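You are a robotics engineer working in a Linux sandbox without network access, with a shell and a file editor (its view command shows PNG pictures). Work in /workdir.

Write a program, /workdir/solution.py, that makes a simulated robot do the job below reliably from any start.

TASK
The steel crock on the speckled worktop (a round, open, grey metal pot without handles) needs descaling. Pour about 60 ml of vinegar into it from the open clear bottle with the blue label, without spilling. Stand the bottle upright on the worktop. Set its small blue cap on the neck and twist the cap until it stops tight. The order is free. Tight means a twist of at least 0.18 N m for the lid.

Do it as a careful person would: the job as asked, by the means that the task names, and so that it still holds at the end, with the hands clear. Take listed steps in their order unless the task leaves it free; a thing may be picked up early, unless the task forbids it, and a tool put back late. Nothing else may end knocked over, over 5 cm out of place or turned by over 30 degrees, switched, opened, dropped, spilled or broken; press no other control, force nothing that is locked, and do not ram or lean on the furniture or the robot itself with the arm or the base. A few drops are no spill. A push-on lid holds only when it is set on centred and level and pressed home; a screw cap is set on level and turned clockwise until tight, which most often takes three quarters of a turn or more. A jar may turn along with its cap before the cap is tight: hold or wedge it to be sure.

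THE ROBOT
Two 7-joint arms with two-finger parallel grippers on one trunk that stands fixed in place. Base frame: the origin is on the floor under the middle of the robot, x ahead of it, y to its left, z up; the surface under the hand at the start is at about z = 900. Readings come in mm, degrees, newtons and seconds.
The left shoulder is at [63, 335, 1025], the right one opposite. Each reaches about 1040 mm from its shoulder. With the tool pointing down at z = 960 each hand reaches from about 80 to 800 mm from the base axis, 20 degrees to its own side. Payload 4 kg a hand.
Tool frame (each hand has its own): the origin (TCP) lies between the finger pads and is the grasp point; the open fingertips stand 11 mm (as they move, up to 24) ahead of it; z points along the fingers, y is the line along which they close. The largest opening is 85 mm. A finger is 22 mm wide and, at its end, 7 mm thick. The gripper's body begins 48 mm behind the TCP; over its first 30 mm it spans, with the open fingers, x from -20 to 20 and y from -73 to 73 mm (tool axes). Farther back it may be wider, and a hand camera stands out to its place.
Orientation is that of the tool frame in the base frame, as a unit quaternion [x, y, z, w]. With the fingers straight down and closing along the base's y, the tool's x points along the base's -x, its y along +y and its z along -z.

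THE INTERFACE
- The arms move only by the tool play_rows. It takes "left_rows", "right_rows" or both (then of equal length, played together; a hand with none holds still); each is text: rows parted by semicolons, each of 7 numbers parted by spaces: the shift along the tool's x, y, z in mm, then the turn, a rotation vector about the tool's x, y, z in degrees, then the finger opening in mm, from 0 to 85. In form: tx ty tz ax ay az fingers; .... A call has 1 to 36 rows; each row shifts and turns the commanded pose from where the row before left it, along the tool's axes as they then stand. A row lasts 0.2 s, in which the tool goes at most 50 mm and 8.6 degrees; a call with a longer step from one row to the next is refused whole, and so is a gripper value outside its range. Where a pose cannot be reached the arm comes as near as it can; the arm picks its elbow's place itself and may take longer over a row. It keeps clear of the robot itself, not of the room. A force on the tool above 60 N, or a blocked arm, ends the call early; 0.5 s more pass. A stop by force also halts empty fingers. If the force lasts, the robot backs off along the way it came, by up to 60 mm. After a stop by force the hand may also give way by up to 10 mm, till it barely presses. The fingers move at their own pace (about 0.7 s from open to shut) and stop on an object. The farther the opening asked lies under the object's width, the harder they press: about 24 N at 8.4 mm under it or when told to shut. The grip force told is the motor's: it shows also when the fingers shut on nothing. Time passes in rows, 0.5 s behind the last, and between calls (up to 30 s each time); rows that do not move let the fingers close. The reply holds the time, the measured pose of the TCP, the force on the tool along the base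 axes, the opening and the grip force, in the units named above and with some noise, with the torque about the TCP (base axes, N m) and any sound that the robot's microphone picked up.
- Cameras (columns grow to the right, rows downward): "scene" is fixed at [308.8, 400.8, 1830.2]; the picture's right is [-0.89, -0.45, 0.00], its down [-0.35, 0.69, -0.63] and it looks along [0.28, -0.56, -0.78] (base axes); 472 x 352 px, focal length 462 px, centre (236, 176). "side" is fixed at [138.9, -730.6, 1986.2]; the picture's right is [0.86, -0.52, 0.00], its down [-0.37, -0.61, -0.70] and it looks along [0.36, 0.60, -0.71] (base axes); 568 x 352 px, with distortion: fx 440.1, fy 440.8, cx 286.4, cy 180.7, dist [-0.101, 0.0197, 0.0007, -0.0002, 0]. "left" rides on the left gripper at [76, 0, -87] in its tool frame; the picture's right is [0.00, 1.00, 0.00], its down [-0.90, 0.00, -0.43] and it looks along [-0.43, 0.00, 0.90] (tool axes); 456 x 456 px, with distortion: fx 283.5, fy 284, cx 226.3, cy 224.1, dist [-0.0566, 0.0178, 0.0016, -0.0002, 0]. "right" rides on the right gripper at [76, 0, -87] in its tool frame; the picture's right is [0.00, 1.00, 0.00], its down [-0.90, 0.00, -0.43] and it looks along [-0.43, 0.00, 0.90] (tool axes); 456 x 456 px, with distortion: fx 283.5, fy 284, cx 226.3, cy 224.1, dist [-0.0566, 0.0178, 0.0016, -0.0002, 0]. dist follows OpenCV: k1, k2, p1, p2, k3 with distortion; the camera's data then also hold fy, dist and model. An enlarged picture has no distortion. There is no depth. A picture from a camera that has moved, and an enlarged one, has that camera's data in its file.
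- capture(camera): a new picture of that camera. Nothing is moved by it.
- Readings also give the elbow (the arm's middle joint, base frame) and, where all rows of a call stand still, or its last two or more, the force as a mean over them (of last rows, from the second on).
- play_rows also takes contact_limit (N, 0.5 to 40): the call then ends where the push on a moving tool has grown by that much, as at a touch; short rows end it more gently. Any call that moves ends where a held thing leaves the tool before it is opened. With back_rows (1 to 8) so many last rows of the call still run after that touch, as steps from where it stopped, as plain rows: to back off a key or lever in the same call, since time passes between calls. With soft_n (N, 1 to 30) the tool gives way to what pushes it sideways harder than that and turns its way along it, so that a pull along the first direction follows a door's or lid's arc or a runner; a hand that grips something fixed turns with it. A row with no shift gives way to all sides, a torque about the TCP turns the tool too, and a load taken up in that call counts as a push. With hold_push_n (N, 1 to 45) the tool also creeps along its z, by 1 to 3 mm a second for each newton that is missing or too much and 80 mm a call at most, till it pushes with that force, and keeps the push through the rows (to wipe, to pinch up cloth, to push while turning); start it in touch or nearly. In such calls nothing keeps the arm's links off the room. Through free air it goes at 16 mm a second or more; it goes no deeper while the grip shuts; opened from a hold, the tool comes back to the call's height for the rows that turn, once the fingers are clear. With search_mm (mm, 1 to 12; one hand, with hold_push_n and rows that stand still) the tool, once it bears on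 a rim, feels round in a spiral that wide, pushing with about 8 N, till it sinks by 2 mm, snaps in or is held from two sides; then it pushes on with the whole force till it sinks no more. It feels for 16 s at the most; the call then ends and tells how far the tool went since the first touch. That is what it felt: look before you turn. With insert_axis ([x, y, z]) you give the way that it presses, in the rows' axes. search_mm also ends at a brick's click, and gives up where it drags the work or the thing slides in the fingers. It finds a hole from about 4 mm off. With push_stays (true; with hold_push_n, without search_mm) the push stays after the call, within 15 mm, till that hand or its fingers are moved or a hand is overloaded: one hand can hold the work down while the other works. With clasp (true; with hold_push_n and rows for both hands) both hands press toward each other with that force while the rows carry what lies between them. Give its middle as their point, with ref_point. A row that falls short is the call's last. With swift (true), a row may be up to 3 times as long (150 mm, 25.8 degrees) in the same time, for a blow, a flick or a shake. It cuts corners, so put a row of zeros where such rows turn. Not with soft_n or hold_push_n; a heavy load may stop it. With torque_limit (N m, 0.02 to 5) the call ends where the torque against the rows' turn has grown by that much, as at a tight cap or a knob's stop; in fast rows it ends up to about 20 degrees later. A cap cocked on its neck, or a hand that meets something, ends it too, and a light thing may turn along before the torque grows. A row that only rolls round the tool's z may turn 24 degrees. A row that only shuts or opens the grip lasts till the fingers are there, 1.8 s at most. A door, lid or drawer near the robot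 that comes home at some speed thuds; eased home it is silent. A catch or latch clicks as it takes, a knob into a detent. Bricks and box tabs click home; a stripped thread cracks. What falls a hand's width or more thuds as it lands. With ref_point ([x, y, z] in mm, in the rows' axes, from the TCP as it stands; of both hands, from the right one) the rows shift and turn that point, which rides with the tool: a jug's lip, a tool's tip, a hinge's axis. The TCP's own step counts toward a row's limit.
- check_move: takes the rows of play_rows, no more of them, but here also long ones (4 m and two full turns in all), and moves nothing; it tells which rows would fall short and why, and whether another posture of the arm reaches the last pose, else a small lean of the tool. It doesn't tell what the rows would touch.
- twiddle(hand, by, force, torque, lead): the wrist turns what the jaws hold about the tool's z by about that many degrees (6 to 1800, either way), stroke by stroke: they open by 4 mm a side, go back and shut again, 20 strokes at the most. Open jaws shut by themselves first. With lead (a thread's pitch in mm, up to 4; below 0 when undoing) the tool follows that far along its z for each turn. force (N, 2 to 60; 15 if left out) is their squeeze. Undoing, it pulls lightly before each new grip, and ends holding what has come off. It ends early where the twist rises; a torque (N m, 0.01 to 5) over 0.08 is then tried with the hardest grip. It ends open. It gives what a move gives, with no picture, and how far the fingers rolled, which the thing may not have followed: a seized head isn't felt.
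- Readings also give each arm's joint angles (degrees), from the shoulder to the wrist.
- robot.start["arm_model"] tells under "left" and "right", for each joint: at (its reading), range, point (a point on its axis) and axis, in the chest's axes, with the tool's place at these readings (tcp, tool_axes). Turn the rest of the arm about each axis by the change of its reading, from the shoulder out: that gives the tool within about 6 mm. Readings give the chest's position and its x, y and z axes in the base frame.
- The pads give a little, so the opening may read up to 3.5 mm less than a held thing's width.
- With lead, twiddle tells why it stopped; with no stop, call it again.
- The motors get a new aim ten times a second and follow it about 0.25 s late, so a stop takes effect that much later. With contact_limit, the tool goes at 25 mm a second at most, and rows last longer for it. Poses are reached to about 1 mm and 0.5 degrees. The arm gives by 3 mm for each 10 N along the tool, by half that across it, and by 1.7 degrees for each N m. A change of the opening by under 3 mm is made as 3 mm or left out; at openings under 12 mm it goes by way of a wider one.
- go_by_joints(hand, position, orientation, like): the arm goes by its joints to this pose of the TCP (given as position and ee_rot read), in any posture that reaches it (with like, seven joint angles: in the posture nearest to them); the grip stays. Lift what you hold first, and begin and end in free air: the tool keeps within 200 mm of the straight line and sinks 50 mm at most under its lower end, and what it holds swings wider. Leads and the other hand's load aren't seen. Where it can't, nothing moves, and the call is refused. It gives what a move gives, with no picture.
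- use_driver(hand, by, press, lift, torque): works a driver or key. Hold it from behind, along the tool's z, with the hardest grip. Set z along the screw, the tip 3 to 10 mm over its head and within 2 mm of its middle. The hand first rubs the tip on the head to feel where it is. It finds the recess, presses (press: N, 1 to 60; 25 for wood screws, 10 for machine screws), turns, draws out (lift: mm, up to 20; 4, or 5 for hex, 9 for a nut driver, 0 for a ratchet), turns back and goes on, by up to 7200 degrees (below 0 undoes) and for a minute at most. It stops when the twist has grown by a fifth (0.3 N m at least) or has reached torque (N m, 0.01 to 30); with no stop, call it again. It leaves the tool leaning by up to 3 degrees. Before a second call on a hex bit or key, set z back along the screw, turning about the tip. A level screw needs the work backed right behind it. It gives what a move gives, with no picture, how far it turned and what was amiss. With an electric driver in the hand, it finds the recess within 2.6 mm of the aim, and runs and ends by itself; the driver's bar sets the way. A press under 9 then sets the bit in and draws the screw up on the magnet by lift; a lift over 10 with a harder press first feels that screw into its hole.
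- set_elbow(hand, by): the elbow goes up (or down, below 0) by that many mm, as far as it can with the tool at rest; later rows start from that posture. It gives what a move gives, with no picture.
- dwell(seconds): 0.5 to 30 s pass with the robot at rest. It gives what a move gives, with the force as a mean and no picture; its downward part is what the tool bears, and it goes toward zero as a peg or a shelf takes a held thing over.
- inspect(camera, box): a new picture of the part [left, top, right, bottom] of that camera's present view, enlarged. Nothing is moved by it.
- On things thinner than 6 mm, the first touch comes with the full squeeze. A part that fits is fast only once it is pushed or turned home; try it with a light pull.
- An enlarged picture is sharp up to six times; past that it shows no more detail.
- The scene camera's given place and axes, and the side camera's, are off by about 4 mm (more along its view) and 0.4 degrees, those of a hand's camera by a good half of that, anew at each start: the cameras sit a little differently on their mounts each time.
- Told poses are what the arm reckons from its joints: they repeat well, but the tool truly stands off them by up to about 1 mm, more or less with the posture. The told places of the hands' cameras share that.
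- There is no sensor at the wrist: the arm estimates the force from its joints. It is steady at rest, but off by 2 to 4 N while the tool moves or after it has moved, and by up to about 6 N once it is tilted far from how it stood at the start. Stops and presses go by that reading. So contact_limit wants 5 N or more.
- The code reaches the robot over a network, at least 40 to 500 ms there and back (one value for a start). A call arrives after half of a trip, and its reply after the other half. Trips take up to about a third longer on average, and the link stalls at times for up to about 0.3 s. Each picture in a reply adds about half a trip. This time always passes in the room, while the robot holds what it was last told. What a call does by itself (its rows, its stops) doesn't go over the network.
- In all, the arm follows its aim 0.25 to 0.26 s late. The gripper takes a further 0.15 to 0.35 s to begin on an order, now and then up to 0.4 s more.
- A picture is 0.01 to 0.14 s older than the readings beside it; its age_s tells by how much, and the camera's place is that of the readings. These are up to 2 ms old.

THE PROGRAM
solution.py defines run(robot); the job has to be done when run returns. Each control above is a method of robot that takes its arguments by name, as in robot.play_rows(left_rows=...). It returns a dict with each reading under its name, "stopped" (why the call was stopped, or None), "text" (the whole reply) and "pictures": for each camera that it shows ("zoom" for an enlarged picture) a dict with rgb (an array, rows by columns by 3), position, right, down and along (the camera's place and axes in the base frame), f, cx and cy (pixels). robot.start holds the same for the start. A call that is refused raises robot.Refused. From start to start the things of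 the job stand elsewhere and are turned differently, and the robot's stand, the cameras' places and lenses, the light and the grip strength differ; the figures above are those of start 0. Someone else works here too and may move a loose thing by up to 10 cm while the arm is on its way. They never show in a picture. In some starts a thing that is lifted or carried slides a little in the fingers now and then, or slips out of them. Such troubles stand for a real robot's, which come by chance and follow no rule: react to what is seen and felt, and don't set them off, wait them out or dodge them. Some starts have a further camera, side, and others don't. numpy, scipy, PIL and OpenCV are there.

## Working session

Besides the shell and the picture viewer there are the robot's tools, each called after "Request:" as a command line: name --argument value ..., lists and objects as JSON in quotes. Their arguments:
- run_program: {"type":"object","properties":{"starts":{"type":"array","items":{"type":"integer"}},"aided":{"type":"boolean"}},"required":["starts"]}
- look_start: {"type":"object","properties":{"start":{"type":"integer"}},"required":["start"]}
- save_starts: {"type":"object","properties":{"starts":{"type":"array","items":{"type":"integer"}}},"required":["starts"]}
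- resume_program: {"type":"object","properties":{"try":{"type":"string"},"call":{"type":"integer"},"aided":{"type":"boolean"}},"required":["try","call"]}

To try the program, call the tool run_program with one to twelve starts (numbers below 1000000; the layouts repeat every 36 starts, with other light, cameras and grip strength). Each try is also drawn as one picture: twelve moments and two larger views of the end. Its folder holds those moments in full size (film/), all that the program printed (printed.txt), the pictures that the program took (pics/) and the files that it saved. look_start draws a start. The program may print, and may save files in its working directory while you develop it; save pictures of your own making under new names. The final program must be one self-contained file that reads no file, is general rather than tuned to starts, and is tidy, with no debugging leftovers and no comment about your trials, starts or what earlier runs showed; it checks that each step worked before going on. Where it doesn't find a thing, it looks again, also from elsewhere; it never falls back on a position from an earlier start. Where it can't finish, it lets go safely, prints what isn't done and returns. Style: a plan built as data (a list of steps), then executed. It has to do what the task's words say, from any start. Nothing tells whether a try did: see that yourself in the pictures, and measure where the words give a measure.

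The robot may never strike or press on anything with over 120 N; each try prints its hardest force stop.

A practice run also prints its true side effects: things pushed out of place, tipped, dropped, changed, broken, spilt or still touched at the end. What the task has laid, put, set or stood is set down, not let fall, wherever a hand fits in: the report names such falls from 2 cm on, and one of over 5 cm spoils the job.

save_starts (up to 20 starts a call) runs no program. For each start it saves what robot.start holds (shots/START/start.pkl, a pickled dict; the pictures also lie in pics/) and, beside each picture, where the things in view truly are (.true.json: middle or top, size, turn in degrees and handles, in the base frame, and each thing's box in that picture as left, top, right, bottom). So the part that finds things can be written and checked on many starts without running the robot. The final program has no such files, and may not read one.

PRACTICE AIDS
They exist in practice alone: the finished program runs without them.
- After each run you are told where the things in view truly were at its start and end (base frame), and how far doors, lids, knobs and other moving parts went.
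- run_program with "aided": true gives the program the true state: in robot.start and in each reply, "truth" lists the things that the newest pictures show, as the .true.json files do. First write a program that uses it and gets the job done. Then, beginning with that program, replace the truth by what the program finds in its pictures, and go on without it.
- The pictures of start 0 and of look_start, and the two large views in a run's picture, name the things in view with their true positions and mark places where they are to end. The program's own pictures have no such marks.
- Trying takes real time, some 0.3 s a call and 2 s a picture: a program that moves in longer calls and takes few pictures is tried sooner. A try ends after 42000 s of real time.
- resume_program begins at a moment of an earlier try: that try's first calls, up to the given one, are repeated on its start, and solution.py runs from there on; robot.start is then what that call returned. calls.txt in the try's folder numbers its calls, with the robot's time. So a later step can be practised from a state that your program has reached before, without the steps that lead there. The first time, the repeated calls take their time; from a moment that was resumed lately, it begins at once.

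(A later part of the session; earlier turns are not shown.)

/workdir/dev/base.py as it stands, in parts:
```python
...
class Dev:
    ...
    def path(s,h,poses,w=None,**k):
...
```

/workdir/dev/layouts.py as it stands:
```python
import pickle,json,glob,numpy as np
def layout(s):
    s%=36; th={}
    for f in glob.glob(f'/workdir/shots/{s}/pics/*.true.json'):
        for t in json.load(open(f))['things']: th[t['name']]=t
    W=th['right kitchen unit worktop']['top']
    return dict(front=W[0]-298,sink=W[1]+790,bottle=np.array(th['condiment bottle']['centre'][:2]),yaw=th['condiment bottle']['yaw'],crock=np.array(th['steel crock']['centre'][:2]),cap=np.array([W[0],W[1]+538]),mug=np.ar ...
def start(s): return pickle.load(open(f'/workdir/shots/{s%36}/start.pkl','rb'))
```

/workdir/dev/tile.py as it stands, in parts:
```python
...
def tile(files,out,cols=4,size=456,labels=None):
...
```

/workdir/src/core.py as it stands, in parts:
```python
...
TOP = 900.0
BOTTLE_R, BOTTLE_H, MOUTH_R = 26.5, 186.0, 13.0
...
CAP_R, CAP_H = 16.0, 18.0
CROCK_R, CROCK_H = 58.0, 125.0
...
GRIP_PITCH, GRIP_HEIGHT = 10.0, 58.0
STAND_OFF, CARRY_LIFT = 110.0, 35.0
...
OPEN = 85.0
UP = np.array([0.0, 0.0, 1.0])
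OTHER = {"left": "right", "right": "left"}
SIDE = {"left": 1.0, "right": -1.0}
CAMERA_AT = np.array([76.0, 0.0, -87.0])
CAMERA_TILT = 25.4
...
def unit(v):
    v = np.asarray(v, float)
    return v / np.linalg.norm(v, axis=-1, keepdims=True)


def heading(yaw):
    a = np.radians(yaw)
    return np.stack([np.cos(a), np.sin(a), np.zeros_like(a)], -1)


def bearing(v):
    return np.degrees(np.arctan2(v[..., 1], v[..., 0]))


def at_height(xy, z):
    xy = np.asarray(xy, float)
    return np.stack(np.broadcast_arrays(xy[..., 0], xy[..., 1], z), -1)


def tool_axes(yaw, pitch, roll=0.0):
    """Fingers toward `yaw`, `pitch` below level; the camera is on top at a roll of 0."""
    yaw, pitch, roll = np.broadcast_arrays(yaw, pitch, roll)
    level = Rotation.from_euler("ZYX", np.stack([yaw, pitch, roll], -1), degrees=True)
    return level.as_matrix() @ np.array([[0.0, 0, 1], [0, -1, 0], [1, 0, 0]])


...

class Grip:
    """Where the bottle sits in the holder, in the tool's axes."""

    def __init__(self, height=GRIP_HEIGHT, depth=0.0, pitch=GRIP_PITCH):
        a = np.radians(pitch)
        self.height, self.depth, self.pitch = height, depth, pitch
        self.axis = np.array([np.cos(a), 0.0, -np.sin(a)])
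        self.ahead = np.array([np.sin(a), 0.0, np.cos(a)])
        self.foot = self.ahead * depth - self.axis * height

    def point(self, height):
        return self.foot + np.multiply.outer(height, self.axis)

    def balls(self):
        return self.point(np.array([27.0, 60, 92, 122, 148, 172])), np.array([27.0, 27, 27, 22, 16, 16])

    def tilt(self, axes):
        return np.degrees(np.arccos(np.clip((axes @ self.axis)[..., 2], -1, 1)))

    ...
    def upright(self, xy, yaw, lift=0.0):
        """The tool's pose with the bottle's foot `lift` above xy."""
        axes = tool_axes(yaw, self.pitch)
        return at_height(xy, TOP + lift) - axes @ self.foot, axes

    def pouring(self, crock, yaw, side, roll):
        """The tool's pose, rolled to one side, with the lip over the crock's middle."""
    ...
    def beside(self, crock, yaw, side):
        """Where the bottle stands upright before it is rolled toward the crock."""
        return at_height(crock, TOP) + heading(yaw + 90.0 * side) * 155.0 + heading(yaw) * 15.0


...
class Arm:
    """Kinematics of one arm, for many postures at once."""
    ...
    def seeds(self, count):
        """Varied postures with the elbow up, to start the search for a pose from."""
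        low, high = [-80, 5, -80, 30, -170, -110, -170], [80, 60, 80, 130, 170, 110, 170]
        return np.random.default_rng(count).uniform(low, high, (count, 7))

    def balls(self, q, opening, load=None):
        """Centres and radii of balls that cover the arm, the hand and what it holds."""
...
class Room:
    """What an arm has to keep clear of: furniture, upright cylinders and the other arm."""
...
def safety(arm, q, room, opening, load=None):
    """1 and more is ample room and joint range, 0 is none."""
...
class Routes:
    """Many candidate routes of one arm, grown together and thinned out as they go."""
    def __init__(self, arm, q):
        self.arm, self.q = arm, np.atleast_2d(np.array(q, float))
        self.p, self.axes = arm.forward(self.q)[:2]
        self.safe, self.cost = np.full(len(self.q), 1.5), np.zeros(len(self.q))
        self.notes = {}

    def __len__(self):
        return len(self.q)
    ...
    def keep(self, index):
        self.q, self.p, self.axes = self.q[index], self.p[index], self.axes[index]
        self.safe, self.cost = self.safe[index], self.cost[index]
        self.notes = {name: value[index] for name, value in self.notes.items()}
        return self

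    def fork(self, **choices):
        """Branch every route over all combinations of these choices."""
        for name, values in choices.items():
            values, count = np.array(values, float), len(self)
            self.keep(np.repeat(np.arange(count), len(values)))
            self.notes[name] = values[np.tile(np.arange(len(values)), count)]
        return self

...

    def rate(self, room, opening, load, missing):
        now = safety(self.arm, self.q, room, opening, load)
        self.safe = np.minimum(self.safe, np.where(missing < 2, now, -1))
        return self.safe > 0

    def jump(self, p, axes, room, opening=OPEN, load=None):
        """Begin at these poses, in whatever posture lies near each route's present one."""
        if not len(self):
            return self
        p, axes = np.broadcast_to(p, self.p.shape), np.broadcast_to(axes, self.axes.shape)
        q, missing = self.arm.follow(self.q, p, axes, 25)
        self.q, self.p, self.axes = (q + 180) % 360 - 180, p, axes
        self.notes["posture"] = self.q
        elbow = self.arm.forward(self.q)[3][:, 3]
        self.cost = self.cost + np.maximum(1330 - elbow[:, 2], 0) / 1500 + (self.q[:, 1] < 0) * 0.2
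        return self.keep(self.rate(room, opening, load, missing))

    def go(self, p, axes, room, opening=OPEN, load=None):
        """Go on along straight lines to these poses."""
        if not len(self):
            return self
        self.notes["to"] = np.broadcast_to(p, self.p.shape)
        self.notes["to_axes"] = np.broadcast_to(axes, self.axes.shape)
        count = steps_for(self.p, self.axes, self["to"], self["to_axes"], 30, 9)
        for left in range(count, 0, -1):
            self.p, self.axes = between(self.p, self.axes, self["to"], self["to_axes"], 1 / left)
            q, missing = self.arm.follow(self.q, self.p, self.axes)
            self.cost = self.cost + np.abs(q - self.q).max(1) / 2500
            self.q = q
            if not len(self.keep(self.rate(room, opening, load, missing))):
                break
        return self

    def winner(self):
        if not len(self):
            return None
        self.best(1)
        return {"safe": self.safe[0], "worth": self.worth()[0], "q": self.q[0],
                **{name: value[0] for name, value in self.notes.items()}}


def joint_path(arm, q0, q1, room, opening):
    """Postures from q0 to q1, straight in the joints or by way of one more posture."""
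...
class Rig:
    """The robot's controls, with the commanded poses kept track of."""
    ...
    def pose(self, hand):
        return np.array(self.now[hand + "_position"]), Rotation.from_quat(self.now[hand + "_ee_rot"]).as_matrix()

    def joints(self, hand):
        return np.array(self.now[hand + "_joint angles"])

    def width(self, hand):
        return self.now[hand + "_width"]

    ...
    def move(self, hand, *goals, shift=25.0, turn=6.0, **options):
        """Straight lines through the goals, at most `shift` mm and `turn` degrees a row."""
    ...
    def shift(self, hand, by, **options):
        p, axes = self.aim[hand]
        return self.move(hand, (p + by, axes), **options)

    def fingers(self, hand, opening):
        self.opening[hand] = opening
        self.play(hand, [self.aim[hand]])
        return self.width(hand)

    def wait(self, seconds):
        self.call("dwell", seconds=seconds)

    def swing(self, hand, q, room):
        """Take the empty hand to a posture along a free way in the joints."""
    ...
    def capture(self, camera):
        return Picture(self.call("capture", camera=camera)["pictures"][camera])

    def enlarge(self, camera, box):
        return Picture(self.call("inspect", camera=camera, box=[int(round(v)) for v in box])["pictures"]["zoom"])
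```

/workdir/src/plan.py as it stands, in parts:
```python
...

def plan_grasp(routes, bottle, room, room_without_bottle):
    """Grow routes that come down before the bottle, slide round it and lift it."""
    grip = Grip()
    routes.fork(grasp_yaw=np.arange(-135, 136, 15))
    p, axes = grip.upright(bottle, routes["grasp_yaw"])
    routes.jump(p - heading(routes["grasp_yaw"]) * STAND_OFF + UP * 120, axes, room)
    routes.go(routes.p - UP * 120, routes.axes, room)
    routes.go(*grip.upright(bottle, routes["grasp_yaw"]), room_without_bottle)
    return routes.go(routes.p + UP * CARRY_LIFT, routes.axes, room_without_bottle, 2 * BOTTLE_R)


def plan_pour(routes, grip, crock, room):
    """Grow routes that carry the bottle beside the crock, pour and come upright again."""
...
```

View /workdir/v/a.jpg

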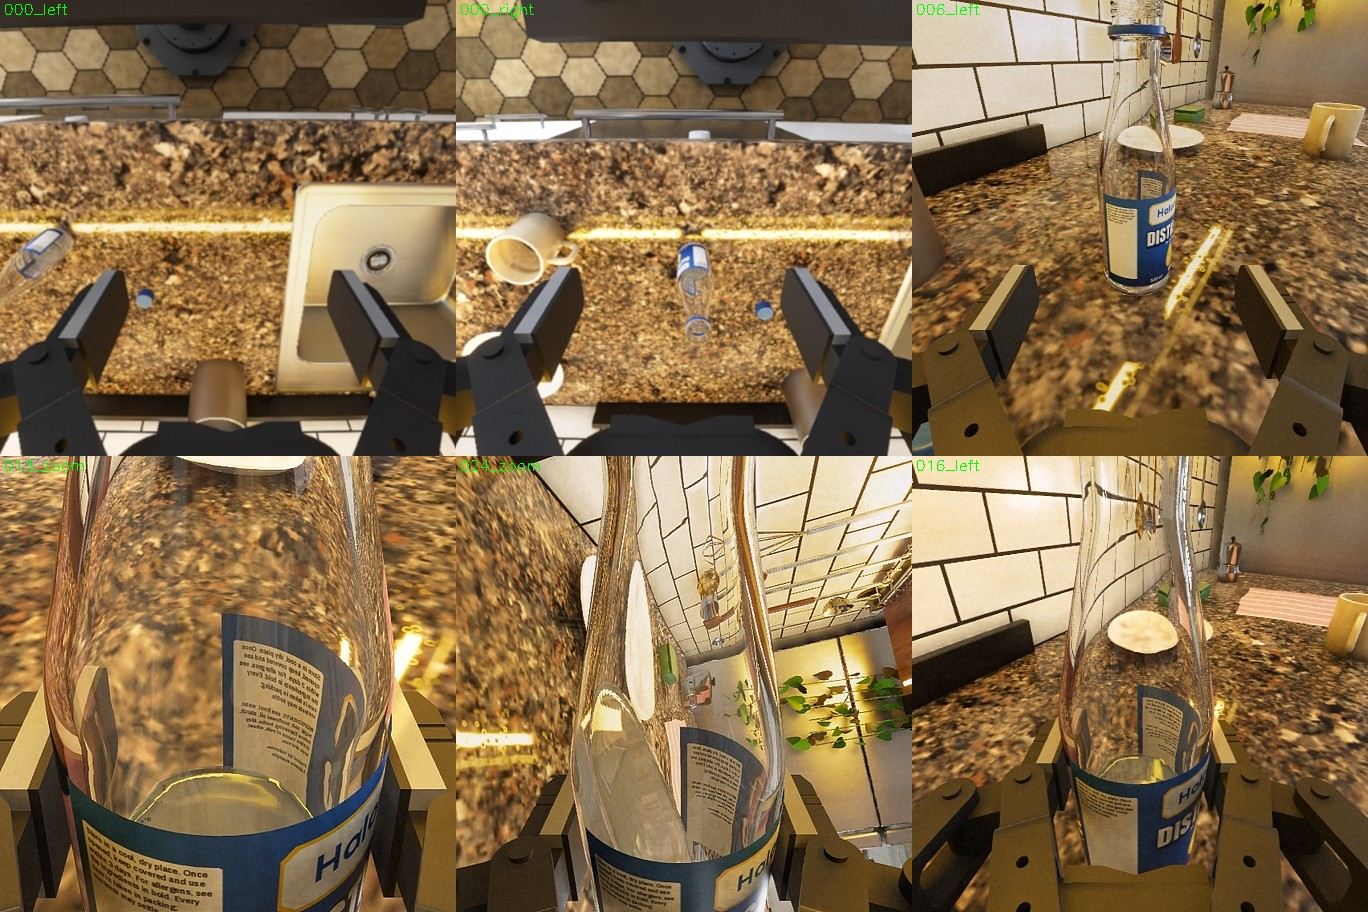

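```bash
cd /workdir; cat > src/picture.py <<'EOF'

# ---------------------------------------------------------------- pictures

class Picture:
    """One picture, with the camera that took it."""

    def __init__(self, data):
        self.rgb = np.ascontiguousarray(data["rgb"])
        self.position = np.array(data["position"], float)
        self.axes = np.array([data["right"], data["down"], data["along"]], float)
        self.focal = np.array([data["f"], data.get("fy", data["f"])], float)
        self.centre = np.array([data["cx"], data["cy"]], float)
        self.dist = np.array(data.get("dist", np.zeros(5)), float)
        self.size = np.array(self.rgb.shape[1::-1])

    def distort(self, flat):
        k1, k2, p1, p2, k3 = self.dist
        x, y = flat[..., 0], flat[..., 1]
        r2 = np.minimum(x * x + y * y, 2.0)
        grown = 1 + r2 * (k1 + r2 * (k2 + r2 * k3))
        return np.stack([x * grown + 2 * p1 * x * y + p2 * (r2 + 2 * x * x),
                         y * grown + p1 * (r2 + 2 * y * y) + 2 * p2 * x * y], -1)

    def project(self, points):
        local = (np.asarray(points, float) - self.position) @ self.axes.T
        return self.centre + self.focal * self.distort(local[..., :2] / np.maximum(local[..., 2:], 1e-3))

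    def rays(self, pixels):
        seen = (np.asarray(pixels, float) - self.centre) / self.focal
        flat = seen.copy()
        for _ in range(8):
            flat += seen - self.distort(flat)
        return unit(np.concatenate([flat, np.ones_like(flat[..., :1])], -1) @ self.axes)

    def on_level(self, pixels, z):
        rays = self.rays(pixels)
        return self.position + rays * ((z - self.position[2]) / rays[..., 2:])
EOF
cat > dev/x1.py <<'EOF'

import pickle
SIZES = {"bottle": (BOTTLE_R, BOTTLE_H), "crock": (CROCK_R, CROCK_H), "cap": (CAP_R, CAP_H)}
NAMES = {"condiment bottle": "bottle", "steel crock": "crock", "lid": "cap"}
np.set_printoptions(precision=1, suppress=True, linewidth=200)

class X:
    def __init__(s, robot):
        s.rig = Rig(robot); s.T = {}; s.log = []
        call = s.rig.call
        def logged(name, **k):
            r = call(name, **k); s.log.append((name, k, {a: b for a, b in r.items() if a != 'pictures'}))
            s.note(r)
            if r.get('stopped'): print('STOPPED', len(s.log), name, r['stopped'])
            return r
        s.rig.call = logged
        s.note(robot.start)
        W = s.T['right kitchen unit worktop']['top']
        s.front, s.sink = W[0] - 298, W[1] + 790
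        s.T.setdefault('lid', {'centre': [W[0], W[1] + 538, 909]})
        s.clutter = [(W[0] + 160, W[1] + 18, 108, 22)] + ([(*s.T['mug']['centre'][:2], 65, 100)] if 'mug' in s.T else [])
    def note(s, r):
        for t in r.get('truth') or []: s.T[t['name']] = t
    def place(s, n):
        return np.array(s.T[{v: k for k, v in NAMES.items()}[n]]['centre'][:2], float)
    def room(s, hand, without=(), balls=True):
        cyl = [(*s.place(n), *SIZES[n]) for n in SIZES if n not in without] + s.clutter
        return Room(s.front, s.sink, cyl, s.rig.balls(OTHER[hand]) if balls is True else balls)
    def park_pose(s, hand):
        p = np.array([300, SIDE[hand] * 540, 1300.]); d = at_height(s.place('crock'), 1025) - p
        return p, tool_axes(bearing(d), np.degrees(np.arctan2(-d[2], np.hypot(d[0], d[1]))) + CAMERA_TILT, 180)
    def choose(s):
        best = None
        for hand in SIDE:
            o = OTHER[hand]; arm = s.rig.arm[hand]
            pk = Routes(s.rig.arm[o], s.rig.joints(o)).go(*s.park_pose(o), s.room(o, balls=None)).winner()
            if pk is None: print('no park', o); continue
            c, r = s.rig.arm[o].balls(pk['q'], OPEN); balls = (c[0], r)
            rs = plan_grasp(Routes(arm, arm.seeds(40)), s.place('bottle'), s.room(hand, balls=balls), s.room(hand, ['bottle'], balls))
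            w = plan_pour(rs.best(40), Grip(), s.place('crock'), s.room(hand, ['bottle'], balls)).winner()
            if w is not None and (best is None or w['worth'] > best[1]['worth']): best = (hand, w)
        s.holder, s.route = best; s.helper = OTHER[s.holder]
        print(s.holder, {k: np.round(v, 2) for k, v in s.route.items() if k in ('safe', 'grasp_yaw', 'pour_yaw', 'side', 'carry_lift')})
    def take(s, pics=True):
        rig, h, g = s.rig, s.holder, Grip(); yaw = s.route['grasp_yaw']
        rig.move(s.helper, s.park_pose(s.helper), shift=40, turn=8)
        print('swing', rig.swing(h, s.route['posture'], s.room(h)))
        p, axes = g.upright(s.place('bottle'), yaw)
        rig.move(h, (p - heading(yaw) * STAND_OFF, axes))
        for i in range(4):
            b0 = s.place('bottle'); rig.capture(h)
            if np.linalg.norm(b0 - s.place('bottle')) > 3: print('MOVED', b0, s.place('bottle'))
            p, axes = g.upright(s.place('bottle'), yaw)
            rig.move(h, (p - heading(yaw) * 70, axes), (p, axes), shift=15)
            rig.fingers(h, 0)
            if pics and i == 0:
                rig.wait(2); rig.enlarge(h, [118, 130, 338, 350])
            ok = rig.shift(h, UP * CARRY_LIFT, shift=10)
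            rig.capture(h); b = s.T['condiment bottle']
            slid = b['centre'][2] - 93 + GRIP_HEIGHT - rig.pose(h)[0][2]
            print('lift', ok, rig.width(h), rig.now[h + '_grasp_force'], 'slid %.1f' % slid, b['tilt'])
            if ok and rig.width(h) > 50 and abs(slid) < 3: return True
            rig.move(h, (p - UP * (slid if rig.width(h) > 50 else 0), axes), shift=5)
            rig.fingers(h, OPEN); rig.move(h, (p - heading(yaw) * STAND_OFF, axes), shift=15)
    def save(s): pickle.dump(s.log, open('log.pkl', 'wb'))
EOF
cat > dev/e5.py <<'EOF'

def run(robot):
    x = X(robot); rig = x.rig
    try:
        x.choose(); h = x.holder; g = Grip(); r = x.route
        if not x.take(): return
        crock = x.place('crock')
        side = g.upright(g.beside(crock, r['pour_yaw'], r['side']), r['pour_yaw'], r['carry_lift'])
        rig.move(h, (at_height(rig.aim[h][0], TOP + g.height + r['carry_lift']), rig.aim[h][1]), side, shift=20, turn=5)
        rig.move(h, g.pouring(crock, r['pour_yaw'], r['side'], np.array(60.)), shift=15, turn=4)
        rig.wait(2); rig.enlarge(h, [68, 40, 388, 360]); rig.capture(x.helper)
        b = x.T['condiment bottle']; print('at 60', b['centre'], b['tilt'], g.tilt(rig.pose(h)[1]), rig.pose(h)[0] + rig.pose(h)[1] @ g.point(93))
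        # dump on the worktop, short of the crock
        p, axes = rig.aim[h]; out = unit(axes @ g.axis * [1, 1, 0])
        p = p - out * 120 + UP * 50
        rig.move(h, (p, axes))
        rig.move(h, (p + UP * 20, tool_axes(r['pour_yaw'], GRIP_PITCH, r['side'] * 125)), turn=3)
        rig.wait(20); rig.capture(h); print('tilt', x.T['condiment bottle']['tilt'])
    finally:
        x.save()
EOF
cat src/core.py src/picture.py src/plan.py dev/x1.py dev/e5.py > solution.py; python3 -c "import solution"
```

```text
(no output)
```

Request:
run_program --starts '[0,1,2,3]' --aided true

```text
start 0: the program crashed; ended at 0 s after 0 calls; force stops 0; side effects: none; picture: runs/011_start0/film.png
truly, at the start (base frame, mm): condiment bottle middle [510.0, -167.0, 993.0], turned -23.0 degrees; steel crock middle [858.0, 102.0, 962.0], turned 113.0 degrees; right kitchen unit worktop top [630.0, -568.0, 900.0], turned -90.0 degrees; mug middle [473.0, -407.0, 944.0], turned 79.0 degrees
truly, at the end (base frame, mm): condiment bottle middle [510.0, -167.0, 993.0], turned -23.0 degrees; steel crock middle [858.0, 102.0, 962.0], turned 113.0 degrees; right kitchen unit worktop top [630.0, -568.0, 900.0], turned -90.0 degrees; mug middle [473.0, -407.0, 944.0], turned 79.0 degrees
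no park right
no park left
Traceback (most recent call last):
  File "solution.py", line 599, in run
    x.choose(); h = x.holder; g = Grip(); r = x.route
    ~~~~~~~~^^
  File "solution.py", line 571, in choose
    s.holder, s.route = best; s.helper = OTHER[s.holder]
    ^^^^^^^^^^^^^^^^^
TypeError: cannot unpack non-iterable NoneType object

start 1: the program crashed; ended at 0 s after 0 calls; force stops 0; side effects: none; picture: runs/011_start1/film.png
truly, at the start (base frame, mm): condiment bottle middle [318.0, -163.0, 993.0], turned 171.0 degrees; steel crock middle [744.0, -206.0, 962.0], turned 109.0 degrees; right kitchen unit worktop top [580.0, -518.0, 900.0], turned -90.0 degrees; lid middle [580.0, 20.0, 909.0], turned -90.0 degrees; mug middle [423.0, -516.0, 944.0], turned 80.0 degrees; tumbler middle [680.0, -15.0, 1558.0], turned 113.0 degrees
truly, at the end (base frame, mm): condiment bottle middle [318.0, -163.0, 993.0], turned 171.0 degrees; steel crock middle [744.0, -206.0, 962.0], turned 109.0 degrees; right kitchen unit worktop top [580.0, -518.0, 900.0], turned -90.0 degrees; lid middle [580.0, 20.0, 909.0], turned -90.0 degrees; mug middle [423.0, -516.0, 944.0], turned 80.0 degrees; tumbler middle [680.0, -15.0, 1558.0], turned 113.0 degrees
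no park right
no park left
Traceback (most recent call last):
  File "solution.py", line 599, in run
    x.choose(); h = x.holder; g = Grip(); r = x.route
    ~~~~~~~~^^
  File "solution.py", line 571, in choose
    s.holder, s.route = best; s.helper = OTHER[s.holder]
    ^^^^^^^^^^^^^^^^^
TypeError: cannot unpack non-iterable NoneType object

start 2: the program crashed; ended at 0 s after 0 calls; force stops 0; side effects: none; picture: runs/011_start2/film.png
truly, at the start (base frame, mm): condiment bottle middle [405.0, 34.0, 993.0], turned 174.0 degrees; steel crock middle [722.0, -141.0, 962.0], turned 163.0 degrees; right kitchen unit worktop top [580.0, -518.0, 900.0], turned -90.0 degrees; lid middle [580.0, 20.0, 909.0], turned -90.0 degrees
truly, at the end (base frame, mm): condiment bottle middle [405.0, 34.0, 993.0], turned 174.0 degrees; steel crock middle [722.0, -141.0, 962.0], turned 163.0 degrees; right kitchen unit worktop top [580.0, -518.0, 900.0], turned -90.0 degrees; lid middle [580.0, 20.0, 909.0], turned -90.0 degrees
no park right
no park left
Traceback (most recent call last):
  File "solution.py", line 599, in run
    x.choose(); h = x.holder; g = Grip(); r = x.route
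    ~~~~~~~~^^
  File "solution.py", line 571, in choose
    s.holder, s.route = best; s.helper = OTHER[s.holder]
    ^^^^^^^^^^^^^^^^^
TypeError: cannot unpack non-iterable NoneType object

start 3: the program crashed; ended at 0 s after 0 calls; force stops 0; side effects: none; picture: runs/011_start3/film.png
truly, at the start (base frame, mm): condiment bottle middle [529.0, -381.0, 993.0], turned 68.0 degrees; steel crock middle [749.0, 23.0, 962.0], turned -120.0 degrees; right kitchen unit worktop top [630.0, -518.0, 900.0], turned -90.0 degrees; mug middle [473.0, -522.0, 944.0], turned 79.0 degrees; lid middle [630.0, 20.0, 909.0], turned -90.0 degrees
truly, at the end (base frame, mm): condiment bottle middle [529.0, -381.0, 993.0], turned 68.0 degrees; steel crock middle [749.0, 23.0, 962.0], turned -120.0 degrees; right kitchen unit worktop top [630.0, -518.0, 900.0], turned -90.0 degrees; mug middle [473.0, -522.0, 944.0], turned 79.0 degrees; lid middle [630.0, 20.0, 909.0], turned -90.0 degrees
no park right
no park left
Traceback (most recent call last):
  File "solution.py", line 599, in run
    x.choose(); h = x.holder; g = Grip(); r = x.route
    ~~~~~~~~^^
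  File "solution.py", line 571, in choose
    s.holder, s.route = best; s.helper = OTHER[s.holder]
    ^^^^^^^^^^^^^^^^^
TypeError: cannot unpack non-iterable NoneType object
```

```bash
cd /workdir; cat > dev/t4.py <<'EOF'
import sys,time; sys.path.insert(0,'dev')
from layouts import *
exec(open('src/core.py').read()); exec(open('src/plan.py').read())
np.set_printoptions(precision=0,suppress=True,linewidth=200)
for s in (0,1,5):
    L=layout(s); st=start(s); room=Room(L['front'],L['sink'])
    for h in SIDE:
        arm=Arm(st,h); q=np.array(st[h+'_joint angles'])
        print(h,q,arm.low,arm.high)
        for P in ([300,540,1300],[400,540,1300],[350,450,1280],[420,600,1350]):
          for roll in (180,0):
            p=np.array(P)*[1,SIDE[h],1.]; d=at_height(L['crock'],1025)-p
            dep=np.degrees(np.arctan2(-d[2],np.hypot(d[0],d[1])))
            A=tool_axes(bearing(d),dep+CAMERA_TILT*(1 if roll else -1),roll)
            w=Routes(arm,q).go(p,A,room).winner()
            w2=Routes(arm,arm.seeds(40)).jump(p,A,room).winner()
            print(' ',P,roll,None if w is None else (round(w['safe'],2),w['q']),None if w2 is None else (round(w2['safe'],2),w2['q']))
EOF
python3 dev/t4.py
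```

```text
left [ 32.   9.  -4.  61.   1. 110. 144.] [-175. -126. -175.    2. -175. -117. -175.] [175. 126. 175. 145. 175. 117. 175.]
  [300, 540, 1300] 180 None (np.float64(0.81), array([-130.,   19.,  -80.,   67.,  154., -107.,   81.]))
  [300, 540, 1300] 0 None (np.float64(1.5), array([ 81., -98.,  12., 102.,  43.,  75.,   6.]))
  [400, 540, 1300] 180 None (np.float64(1.4), array([-100.,   32.,  -89.,   56.,   -3.,  101., -120.]))
  [400, 540, 1300] 0 None (np.float64(1.5), array([-111.,   32.,  -57.,   92.,  -63.,   93.,  108.]))
  [350, 450, 1280] 180 None (np.float64(1.5), array([-19.,  -9.,  36.,  85., -38.,  99., -98.]))
  [350, 450, 1280] 0 None (np.float64(1.03), array([-131.,   11.,  -54.,  118.,  -73.,  105.,  125.]))
  [420, 600, 1350] 180 None None
  [420, 600, 1350] 0 None (np.float64(1.5), array([-101.,   42.,  -62.,   64.,  -53.,   96.,   88.]))
right [ 28.   1.  -0.  71.   0. 109. 152.] [-175. -126. -175.    2. -175. -117. -175.] [175. 126. 175. 145. 175. 117. 175.]
  [300, 540, 1300] 180 None (np.float64(0.51), array([-119.,   28.,  -82.,   63.,  159., -110.,   81.]))
  [300, 540, 1300] 0 None (np.float64(1.39), array([-103.,   96., -149.,   95.,   24.,   70.,   29.]))
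  [400, 540, 1300] 180 None (np.float64(0.81), array([ -93.,   39.,  -91.,   50.,   -1.,  107., -116.]))
  [400, 540, 1300] 0 None (np.float64(1.5), array([-103.,   40.,  -57.,   84.,  -60.,   98.,  105.]))
  [350, 450, 1280] 180 None (np.float64(1.5), array([-131.,   21.,  -98.,   79.,  156.,  -96.,   77.]))
  [350, 450, 1280] 0 None (np.float64(1.39), array([-119.,   24.,  -56.,  111.,  -67.,  101.,  122.]))
  [420, 600, 1350] 180 None None
  [420, 600, 1350] 0 None (np.float64(1.4), array([-94.,  51., -67.,  57., -49., 101.,  84.]))
left [ 35.  15.  -7.  54.   2. 111. 139.] [-175. -126. -175.    2. -175. -117. -175.] [175. 126. 175. 145. 175. 117. 175.]
  [300, 540, 1300] 180 None (np.float64(0.2), array([-106.,   46., -110.,   57.,    4.,  113., -119.]))
  [300, 540, 1300] 0 None (np.float64(1.5), array([ -98.,   95., -146.,   87.,   16.,   78.,   35.]))
  [400, 540, 1300] 180 None None
  [400, 540, 1300] 0 None (np.float64(1.5), array([-97.,  51., -67.,  74., -50., 100.,  96.]))
  [350, 450, 1280] 180 None (np.float64(1.5), array([-110.,   37., -107.,   73.,   -6.,   97., -116.]))
  [350, 450, 1280] 0 None (np.float64(1.11), array([-109.,   31.,  -55.,  103.,  -62.,  104.,  118.]))
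  [420, 600, 1350] 180 None None
  [420, 600, 1350] 0 None (np.float64(1.45), array([ -76.,   80., -146.,   46.,   21.,  101.,   43.]))
right [ 74.  -6.  42.  76.   4. 109. 149.] [-175. -126. -175.    2. -175. -117. -175.] [175. 126. 175. 145. 175. 117. 175.]
  [300, 540, 1300] 180 None (np.float64(0.88), array([-129.,   21.,  -88.,   65.,  163., -106.,   74.]))
  [300, 540, 1300] 0 None (np.float64(0.87), array([-130.,   23.,  -54.,   98.,  -63.,  106.,  112.]))
  [400, 540, 1300] 180 None (np.float64(0.89), array([ -93.,   30.,  -85.,   51.,    1.,  106., -121.]))
  [400, 540, 1300] 0 None (np.float64(1.5), array([-109.,   29.,  -54.,   87.,  -60.,   95.,  104.]))
  [350, 450, 1280] 180 None (np.float64(1.29), array([-148.,   18., -118.,   79.,  -16.,   92., -120.]))
  [350, 450, 1280] 0 None (np.float64(1.5), array([  7., -11.,  83., 119., -69., 100., 118.]))
  [420, 600, 1350] 180 None None
  [420, 600, 1350] 0 None (np.float64(1.5), array([-98.,  43., -64.,  57., -46., 100.,  82.]))
left [ 29.   8.  -7.  62.   1. 109. 144.] [-175. -126. -175.    2. -175. -117. -175.] [175. 126. 175. 145. 175. 117. 175.]
  [300, 540, 1300] 180 None (np.float64(0.26), array([-108.,   43., -110.,   57.,    6.,  112., -120.]))
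  [300, 540, 1300] 0 None (np.float64(1.5), array([-100.,   92., -148.,   87.,   20.,   78.,   32.]))
  [400, 540, 1300] 180 None None
  [400, 540, 1300] 0 None (np.float64(1.5), array([-99.,  47., -67.,  73., -48.,  99.,  95.]))
  [350, 450, 1280] 180 None (np.float64(1.5), array([-104.,   44., -122.,   73.,   12.,   98., -136.]))
  [350, 450, 1280] 0 None (np.float64(1.1), array([-113.,   25.,  -55.,  103.,  -62.,  104.,  117.]))
  [420, 600, 1350] 180 None None
  [420, 600, 1350] 0 None (np.float64(1.06), array([ -85.,   65., -101.,   41.,  -16.,  104.,   64.]))
right [ 64.  -3.  35.  74.   2. 109. 152.] [-175. -126. -175.    2. -175. -117. -175.] [175. 126. 175. 145. 175. 117. 175.]
  [300, 540, 1300] 180 None (np.float64(0.3), array([-109.,   42., -110.,   58.,    6.,  112., -120.]))
  [300, 540, 1300] 0 None (np.float64(1.5), array([-101.,   91., -147.,   88.,   20.,   78.,   32.]))
  [400, 540, 1300] 180 None None
  [400, 540, 1300] 0 None (np.float64(1.5), array([-100.,   47.,  -67.,   74.,  -48.,   99.,   95.]))
  [350, 450, 1280] 180 None (np.float64(1.5), array([-105.,   43., -123.,   73.,   12.,   98., -137.]))
  [350, 450, 1280] 0 None (np.float64(1.1), array([-114.,   23.,  -54.,  104.,  -63.,  104.,  117.]))
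  [420, 600, 1350] 180 None None
  [420, 600, 1350] 0 None (np.float64(1.1), array([ -86.,   64., -100.,   42.,  -16.,  104.,   64.]))
```

```bash
cd /workdir; python3 - <<'EOF'
s=open('src/core.py').read()
s=s.replace('''        self.notes = {}

    def __len__''','''        self.notes = {"trace": np.zeros((len(self.q), 0, 7))}

    def __len__''')
s=s.replace('''    def rate(self, room, opening, load, missing):
        now = safety(self.arm, self.q, room, opening, load)
        self.safe = np.minimum(self.safe, np.where(missing < 2, now, -1))
        return self.safe > 0
''','''    def clear_of(self, room, opening=OPEN, load=None, missing=0.0):
        """Keep the routes that stand free in this room."""
        if len(self):
            now = safety(self.arm, self.q, room, opening, load)
            self.safe = np.minimum(self.safe, np.where(missing < 2, now, -1))
        return self.keep(self.safe > 0)

    def traced(self):
        self.notes["trace"] = np.concatenate([self["trace"], self.q[:, None]], 1)
        return self
''')
s=s.replace('''        return self.keep(self.rate(room, opening, load, missing))

    def go''','''        return self.clear_of(room, opening, load, missing).traced()

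    def go''')
s=s.replace('''            if not len(self.keep(self.rate(room, opening, load, missing))):
                break
        return self
''','''            if not len(self.clear_of(room, opening, load, missing)):
                break
        return self.traced()
''')
s=s.replace('''class Grip:
''','''def looking(eye, target, roll, above=0.0):
    """The tool's pose with its camera at `eye` and the target `above` degrees over its view's middle."""
    ray = target - eye
    dip = np.degrees(np.arctan2(-ray[..., 2], np.hypot(ray[..., 0], ray[..., 1])))
    axes = tool_axes(bearing(ray), dip + (above - CAMERA_TILT) * np.cos(np.radians(roll)), roll)
    return eye - axes @ CAMERA_AT, axes


class Grip:
''')
open('src/core.py','w').write(s)
EOF
cat > dev/t4.py <<'EOF'
import sys,time; sys.path.insert(0,'dev')
from layouts import *
exec(open('src/core.py').read()); exec(open('src/plan.py').read())
np.set_printoptions(precision=0,suppress=True,linewidth=200)
for s in range(0,36,3):
    L=layout(s); st=start(s); room=Room(L['front'],L['sink'])
    for h in SIDE:
        arm=Arm(st,h); q=np.array(st[h+'_joint angles'])
        r=Routes(arm,q).fork(x=[250,330,410,490],y=SIDE[h]*np.array([250,350,450,550,650]),z=[1200,1280,1360],above=[0,20])
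        r.go(*looking(np.stack([r['x'],r['y'],r['z']],1),at_height(L['crock'],1025),180,r['above']),room)
        r.cost-=np.abs(r['y'])/1000; n=len(r)
        w=r.winner()
        print(s,h,L['crock'],n,w and {k:np.round(w[k],2) for k in('x','y','z','above','safe','q')})
EOF
python3 dev/t4.py
```

```text
0 left [858. 102.] 3 {'x': np.float64(250.0), 'y': np.float64(250.0), 'z': np.float64(1360.0), 'above': np.float64(0.0), 'safe': np.float64(0.6), 'q': array([ 31., -19.,   2.,  78.,  10.,  85., 167.])}
0 right [858. 102.] 0 None
3 left [749.  23.] 0 None
3 right [749.  23.] 23 {'x': np.float64(250.0), 'y': np.float64(-350.0), 'z': np.float64(1200.0), 'above': np.float64(20.0), 'safe': np.float64(0.86), 'q': array([ 78., -66.,  16., 125.,  47.,  56., 152.])}
6 left [793. -13.] 0 None
6 right [793. -13.] 0 None
9 left [ 662. -149.] 0 None
9 right [ 662. -149.] 2 {'x': np.float64(250.0), 'y': np.float64(-250.0), 'z': np.float64(1360.0), 'above': np.float64(0.0), 'safe': np.float64(0.33), 'q': array([ 29., -13.,   3.,  73.,   6.,  94., 170.])}
12 left [786. 257.] 50 {'x': np.float64(330.0), 'y': np.float64(450.0), 'z': np.float64(1200.0), 'above': np.float64(20.0), 'safe': np.float64(0.95), 'q': array([ 81., -68.,  30., 116.,  60.,  64., 156.])}
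12 right [786. 257.] 0 None
15 left [799. 268.] 16 {'x': np.float64(410.0), 'y': np.float64(250.0), 'z': np.float64(1200.0), 'above': np.float64(20.0), 'safe': np.float64(0.37), 'q': array([ 10., -13., -10., 114.,  42.,  28., 128.])}
15 right [799. 268.] 57 {'x': np.float64(250.0), 'y': np.float64(-450.0), 'z': np.float64(1200.0), 'above': np.float64(0.0), 'safe': np.float64(0.76), 'q': array([-17., -12.,  38., 108., -44.,  97., -74.])}
18 left [772.  34.] 0 None
18 right [772.  34.] 0 None
21 left [806. -14.] 0 None
21 right [806. -14.] 0 None
24 left [ 745. -305.] 69 {'x': np.float64(410.0), 'y': np.float64(550.0), 'z': np.float64(1200.0), 'above': np.float64(0.0), 'safe': np.float64(1.5), 'q': array([-85.,  33., -67.,  73., -24.,  93., -90.])}
24 right [ 745. -305.] 83 {'x': np.float64(490.0), 'y': np.float64(-650.0), 'z': np.float64(1200.0), 'above': np.float64(0.0), 'safe': np.float64(0.69), 'q': array([-59.,  37., -31.,  48., -25.,  97., -96.])}
27 left [866. -23.] 0 None
27 right [866. -23.] 0 None
30 left [768.  89.] 0 None
30 right [768.  89.] 0 None
33 left [852. 133.] 1 {'x': np.float64(250.0), 'y': np.float64(250.0), 'z': np.float64(1360.0), 'above': np.float64(0.0), 'safe': np.float64(0.38), 'q': array([ 19., -18.,  -4.,  77.,   6.,  85., 169.])}
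33 right [852. 133.] 0 None
```

```bash
cd /workdir; cat > dev/t4.py <<'EOF'
import sys,time; sys.path.insert(0,'dev')
from layouts import *
exec(open('src/core.py').read()); exec(open('src/plan.py').read())
np.set_printoptions(precision=0,suppress=True,linewidth=200)
for s in range(0,36,3):
    L=layout(s); st=start(s); room=Room(L['front'],L['sink'])
    for h in SIDE:
        arm=Arm(st,h); q=np.array(st[h+'_joint angles']); print(q, st[h+'_position'],end=' ');q[6]-=180
        r=Routes(arm,q).fork(x=[250,330,410,490],y=SIDE[h]*np.array([250,350,450,550,650]),z=[1280,1360,1420],above=[0,20])
        r.go(*looking(np.stack([r['x'],r['y'],r['z']],1),at_height(L['crock'],1025),0,r['above']),room)
        r.cost-=np.abs(r['y'])/1000; n=len(r)
        w=r.winner()
        print(s,h,L['crock'],n,w and [np.round(w[k],2).tolist() for k in('x','y','z','above','safe')],w and w['q'])
EOF
python3 dev/t4.py
```

```text
[ 32.   9.  -4.  61.   1. 110. 144.] [356.0, 122.0, 1235.9] 0 left [858. 102.] 24 [410.0, 650.0, 1280.0, 20.0, 1.13] [ 79. -50. 114.  76. -31.  86.  97.]
[ 28.   1.  -0.  71.   0. 109. 152.] [326.2, -186.9, 1236.1] 0 right [858. 102.] 22 [410.0, -650.0, 1280.0, 20.0, 1.13] [ 83. -57. 108.  70. -26.  92.  94.]
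[ 37.  19.  -9.  48.   3. 113. 135.] [374.3, 41.3, 1236.0] 3 left [749.  23.] 23 [410.0, 650.0, 1280.0, 0.0, 0.67] [ 84. -61. 110.  77. -39.  91. 100.]
[ 91. -14.  64.  75.  14. 110. 158.] [339.1, -310.5, 1236.3] 3 right [749.  23.] 111 [490.0, -650.0, 1280.0, 0.0, 0.98] [108. -96.  39.  58.  28.  93.  52.]
[ 25.   6.  -7.  61.   1. 114. 148.] [340.6, 159.6, 1260.4] 6 left [793. -13.] 18 [410.0, 550.0, 1420.0, 0.0, 0.65] [ 78. -34. 112.  80. -54.  92.  94.]
[ 28.   2.  -1.  70.   0. 109. 151.] [330.0, -179.4, 1236.8] 6 right [793. -13.] 23 [410.0, -650.0, 1420.0, 0.0, 1.1] [ 86. -51. 105.  57. -39.  98.  80.]
[ 29.  14. -14.  56.   4. 111. 139.] [365.5, 88.2, 1236.2] 9 left [ 662. -149.] 24 [490.0, 350.0, 1280.0, 20.0, 1.01] [-14.  21.  29.  96. -71. 104. 123.]
[ 29.   2.   0.  70.   0. 108. 151.] [330.7, -179.7, 1236.2] 9 right [ 662. -149.] 24 [410.0, -650.0, 1360.0, 0.0, 1.16] [ 87. -55. 107.  60. -34. 101.  86.]
[ 89.  -6.  55.  75.   5. 109. 148.] [315.6, 205.7, 1235.8] 12 left [786. 257.] 113 [410.0, 650.0, 1280.0, 0.0, 1.07] [  96. -103.   28.   85.   48.   79.   32.]
[ 39.  14.   0.  55.   0. 111. 141.] [367.8, -80.9, 1236.0] 12 right [786. 257.] 31 [410.0, -650.0, 1360.0, 0.0, 1.11] [ 87. -61. 101.  65. -38.  97.  86.]
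[ 24.   7.  -9.  58.   1. 115. 148.] [341.7, 156.9, 1268.1] 15 left [799. 268.] 25 [490.0, 550.0, 1280.0, 20.0, 0.51] [-23.  27.  50.  88. -77. 107. 118.]
[ -19.    7.   26.   64.   -3.  109. -136.] [329.0, -554.2, 1236.2] 15 right [799. 268.] 0 None None
[ 30.   8.  -5.  62.   1. 109. 145.] [353.7, 128.3, 1236.0] 18 left [772.  34.] 23 [410.0, 650.0, 1360.0, 0.0, 1.17] [ 84. -52. 111.  67. -43.  96.  92.]
[ 28.   1.   0.  65.   0. 114. 153.] [323.9, -192.2, 1264.0] 18 right [772.  34.] 22 [410.0, -650.0, 1360.0, 0.0, 0.69] [ 84. -58. 101.  66. -35.  93.  86.]
[ 33.  14.  -8.  55.   2. 111. 140.] [366.2, 83.2, 1236.2] 21 left [806. -14.] 22 [410.0, 550.0, 1420.0, 0.0, 0.92] [ 75. -38. 103.  81. -49.  86.  90.]
[ 29.   5.  -3.  66.   0. 109. 148.] [342.5, -154.3, 1236.3] 21 right [806. -14.] 23 [490.0, -450.0, 1280.0, 0.0, 1.25] [ 90. -44. 110. 106. -59.  61. 119.]
[-109.  -20.  -78.   90.  -20.   94. -150.] [373.6, 335.3, 1129.4] 24 left [ 745. -305.] 0 None None
[ -65.  -15.  -32.   81.   -8.  112. -149.] [261.8, -377.8, 1235.7] 24 right [ 745. -305.] 0 None None
[ 31.  11.  -8.  59.   2. 110. 142.] [360.5, 109.3, 1235.5] 27 left [866. -23.] 21 [410.0, 650.0, 1360.0, 0.0, 0.81] [ 81. -53. 108.  72. -43.  89.  93.]
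[ 28.   4.  -2.  68.   0. 109. 149.] [339.3, -164.0, 1236.0] 27 right [866. -23.] 24 [410.0, -650.0, 1280.0, 20.0, 1.2] [ 80. -53. 112.  74. -29.  89.  96.]
[ 29.   9.  -6.  58.   1. 114. 145.] [351.5, 133.7, 1256.9] 30 left [768.  89.] 23 [410.0, 550.0, 1420.0, 0.0, 0.64] [ 74. -34. 107.  80. -49.  88.  90.]
[ 29.   2.   0.  70.   0. 109. 151.] [331.2, -178.0, 1236.1] 30 right [768.  89.] 24 [410.0, -650.0, 1420.0, 0.0, 1.11] [ 89. -53. 105.  54. -40. 102.  79.]
[ 20.   4. -12.  68.   1. 109. 149.] [338.4, 164.3, 1236.0] 33 left [852. 133.] 22 [490.0, 450.0, 1280.0, 20.0, 1.13] [ -3.  18.  58. 105. -79.  96. 119.]
[ 29.   5.  -3.  66.   0. 109. 148.] [343.2, -154.5, 1236.2] 33 right [852. 133.] 23 [410.0, -650.0, 1420.0, 0.0, 1.1] [ 86. -51. 107.  59. -44.  98.  82.]
```

```bash
cd /workdir; python3 - <<'EOF'
s=open('src/plan.py').read()
s=s.replace('''def plan_grasp(''','''def plan_view(arm, q, eyes, target, room):
    """The handiest posture with the camera at one of the eyes (x, y, z, cost), looking at the target."""
    routes = Routes(arm, np.vstack([q, arm.seeds(14)])).fork(eye=eyes, roll=[0, 180])
    routes.jump(*looking(routes["eye"][:, :3], target, routes["roll"]), room)
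    routes.cost += routes["eye"][:, 3] + np.abs(routes.q - q).sum(1) / 1500
    return routes.winner()


def plan_grasp(''')
open('src/plan.py','w').write(s)
EOF
cat > dev/t4.py <<'EOF'
import sys,time,itertools; sys.path.insert(0,'dev')
from layouts import *
exec(open('src/core.py').read()); exec(open('src/plan.py').read())
np.set_printoptions(precision=0,suppress=True,linewidth=200)
for s in range(0,36,3):
    L=layout(s); st=start(s); room=Room(L['front'],L['sink'])
    for h in SIDE:
        arm=Arm(st,h); q=np.array(st[h+'_joint angles']); print(q,end=' '); t=time.time()
        eyes=[(x,SIDE[h]*y,z,-y/1000) for x,y,z in itertools.product([250,350,450],[300,420,540,660],[1300,1400])]
        w=plan_view(arm,q,eyes,at_height(L['crock'],1025),room)
        hops=joint_path(arm,q,w['q'],room,85)
        print(s,h,L['crock'],w and [np.round(w[k],2).tolist() for k in('eye','roll','safe')],w and w['q'],hops and len(hops),'%.1f'%(time.time()-t))
EOF
python3 dev/t4.py
```

```text
[ 32.   9.  -4.  61.   1. 110. 144.] 0 left [858. 102.] [[450.0, 540.0, 1400.0, -0.54], 0.0, 1.4] [-64.  20.  -8.  84. -78. 101. 105.] 4 0.3
[ 28.   1.  -0.  71.   0. 109. 152.] 0 right [858. 102.] [[450.0, -420.0, 1400.0, -0.42], 0.0, 1.5] [-39.   9.   9.  99. -84.  99. 110.] 4 0.2
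[ 37.  19.  -9.  48.   3. 113. 135.] 3 left [749.  23.] [[450.0, 660.0, 1400.0, -0.66], 0.0, 1.5] [ -76.   73. -124.   42.   12.   98.   55.] 4 0.2
[ 91. -14.  64.  75.  14. 110. 158.] 3 right [749.  23.] [[350.0, -660.0, 1400.0, -0.66], 0.0, 1.5] [ 76. -59.  90.  65. -30.  95.  77.] 4 0.2
[ 25.   6.  -7.  61.   1. 114. 148.] 6 left [793. -13.] [[450.0, 420.0, 1400.0, -0.42], 0.0, 1.5] [-54.   9.  -7.  96. -78.  96. 106.] 4 0.2
[ 28.   2.  -1.  70.   0. 109. 151.] 6 right [793. -13.] [[450.0, -420.0, 1400.0, -0.42], 0.0, 1.5] [-39.   7.  10.  97. -79.  97. 106.] 4 0.3
[ 29.  14. -14.  56.   4. 111. 139.] 9 left [ 662. -149.] [[350.0, 660.0, 1400.0, -0.66], 0.0, 1.5] [ -89.   76. -123.   57.   -1.   96.   55.] 4 0.3
[ 29.   2.   0.  70.   0. 108. 151.] 9 right [ 662. -149.] [[450.0, -420.0, 1400.0, -0.42], 0.0, 1.5] [-40.   7.   9.  88. -68.  99.  99.] 4 0.2
[ 89.  -6.  55.  75.   5. 109. 148.] 12 left [786. 257.] [[450.0, 660.0, 1300.0, -0.66], 0.0, 1.03] [-72.  41. -15.  72. -71. 105. 113.] 5 0.2
[ 39.  14.   0.  55.   0. 111. 141.] 12 right [786. 257.] [[450.0, -660.0, 1400.0, -0.66], 0.0, 1.5] [ -74.   77. -125.   44.    7.   97.   55.] 5 0.2
[ 24.   7.  -9.  58.   1. 115. 148.] 15 left [799. 268.] [[450.0, 660.0, 1300.0, -0.66], 0.0, 1.19] [-73.  40. -15.  74. -72. 103. 113.] 4 0.3
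[ -19.    7.   26.   64.   -3.  109. -136.] 15 right [799. 268.] [[450.0, -420.0, 1300.0, -0.42], 180.0, 1.5] [ -38.   12.  -14.   65.  -43.   98. -101.] 4 0.2
[ 30.   8.  -5.  62.   1. 109. 145.] 18 left [772.  34.] [[450.0, 420.0, 1400.0, -0.42], 0.0, 1.5] [-40.   7.  10.  96. -78.  97. 105.] 4 0.3
[ 28.   1.   0.  65.   0. 114. 153.] 18 right [772.  34.] [[450.0, -420.0, 1300.0, -0.42], 0.0, 1.5] [-44.  18.   3. 111. -83.  99. 130.] 4 0.3
[ 33.  14.  -8.  55.   2. 111. 140.] 21 left [806. -14.] [[450.0, 660.0, 1400.0, -0.66], 0.0, 1.5] [ -78.   75. -126.   47.   14.   93.   54.] 4 0.2
[ 29.   5.  -3.  66.   0. 109. 148.] 21 right [806. -14.] [[450.0, -420.0, 1400.0, -0.42], 0.0, 1.5] [-39.   7.  10.  98. -80.  96. 106.] 4 0.2
[-109.  -20.  -78.   90.  -20.   94. -150.] 24 left [ 745. -305.] [[450.0, 420.0, 1300.0, -0.42], 180.0, 1.5] [ -69.   27.  -78.   62.  -14.   91. -117.] 1 0.2
[ -65.  -15.  -32.   81.   -8.  112. -149.] 24 right [ 745. -305.] [[350.0, -540.0, 1300.0, -0.54], 180.0, 1.5] [ -63.    6.  -20.   69.  -30.   94. -112.] 4 0.2
[ 31.  11.  -8.  59.   2. 110. 142.] 27 left [866. -23.] [[450.0, 420.0, 1300.0, -0.42], 0.0, 1.5] [-43.  15.   4. 117. -89.  94. 132.] 4 0.2
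[ 28.   4.  -2.  68.   0. 109. 149.] 27 right [866. -23.] [[450.0, -540.0, 1400.0, -0.54], 0.0, 1.04] [-63.  22.  -7.  82. -79. 105. 106.] 4 0.2
[ 29.   9.  -6.  58.   1. 114. 145.] 30 left [768.  89.] [[450.0, 660.0, 1400.0, -0.66], 0.0, 1.5] [ -78.   73. -125.   45.   15.   95.   54.] 4 0.2
[ 29.   2.   0.  70.   0. 109. 151.] 30 right [768.  89.] [[450.0, -420.0, 1400.0, -0.42], 0.0, 1.43] [-52.  12.  -7.  94. -78. 101. 108.] 4 0.2
[ 20.   4. -12.  68.   1. 109. 149.] 33 left [852. 133.] [[450.0, 540.0, 1400.0, -0.54], 0.0, 1.5] [-65.  19.  -8.  84. -77. 100. 104.] 4 0.2
[ 29.   5.  -3.  66.   0. 109. 148.] 33 right [852. 133.] [[450.0, -420.0, 1400.0, -0.42], 0.0, 1.5] [-51.  11.  -5.  98. -83.  98. 110.] 4 0.2
```

```bash
cd /workdir; python3 - <<'EOF'
s=open('dev/x1.py').read()
a=s.index('    def park_pose'); b=s.index('    def take')
s=s[:a]+'''    def choose(s, only=None):
        best = None
        for hand in ([only] if only else SIDE):
            arm = s.rig.arm[hand]
            rs = plan_grasp(Routes(arm, arm.seeds(40)), s.place('bottle'), s.room(hand, balls=None), s.room(hand, ['bottle'], None))
            w = plan_pour(rs.best(40), Grip(), s.place('crock'), s.room(hand, ['bottle'], None)).winner()
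            if w is not None and (best is None or w['worth'] > best[1]['worth']): best = (hand, w)
        s.holder, s.route = best; o = s.helper = OTHER[s.holder]
        print(s.holder, {k: np.round(v, 2).tolist() for k, v in s.route.items() if k in ('safe', 'grasp_yaw', 'pour_yaw', 'side', 'carry_lift')})
        c, r = s.rig.arm[s.holder].balls(np.vstack([s.route['trace'], s.rig.joints(s.holder)]), OPEN)
        eyes = [(x, SIDE[o] * y, z, -y / 1000) for x in (250, 350, 450) for y in (300, 420, 540, 660) for z in (1300, 1400)]
        s.watch = plan_view(s.rig.arm[o], s.rig.joints(o), eyes, at_height(s.place('crock'), 1025), s.room(o, balls=(c.reshape(-1, 3), np.tile(r, len(c)) + 30)))
        print('watch', s.watch['eye'], s.watch['roll'], s.watch['q'])
'''+s[b:]
s=s.replace("rig.move(s.helper, s.park_pose(s.helper), shift=40, turn=8)","print('park', rig.swing(s.helper, s.watch['posture'], s.room(s.helper)), rig.joints(s.helper))")
s=s.replace("print('swing', rig.swing(h, s.route['posture'], s.room(h)))","ok = rig.swing(h, s.route['posture'], s.room(h)); print('swing', ok, rig.joints(h), s.route['posture'])\n        if not ok: return False")
open('dev/x1.py','w').write(s)
EOF
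cat src/core.py src/picture.py src/plan.py dev/x1.py dev/e5.py > solution.py; python3 -c "import solution"
```

```text
(no output)
```

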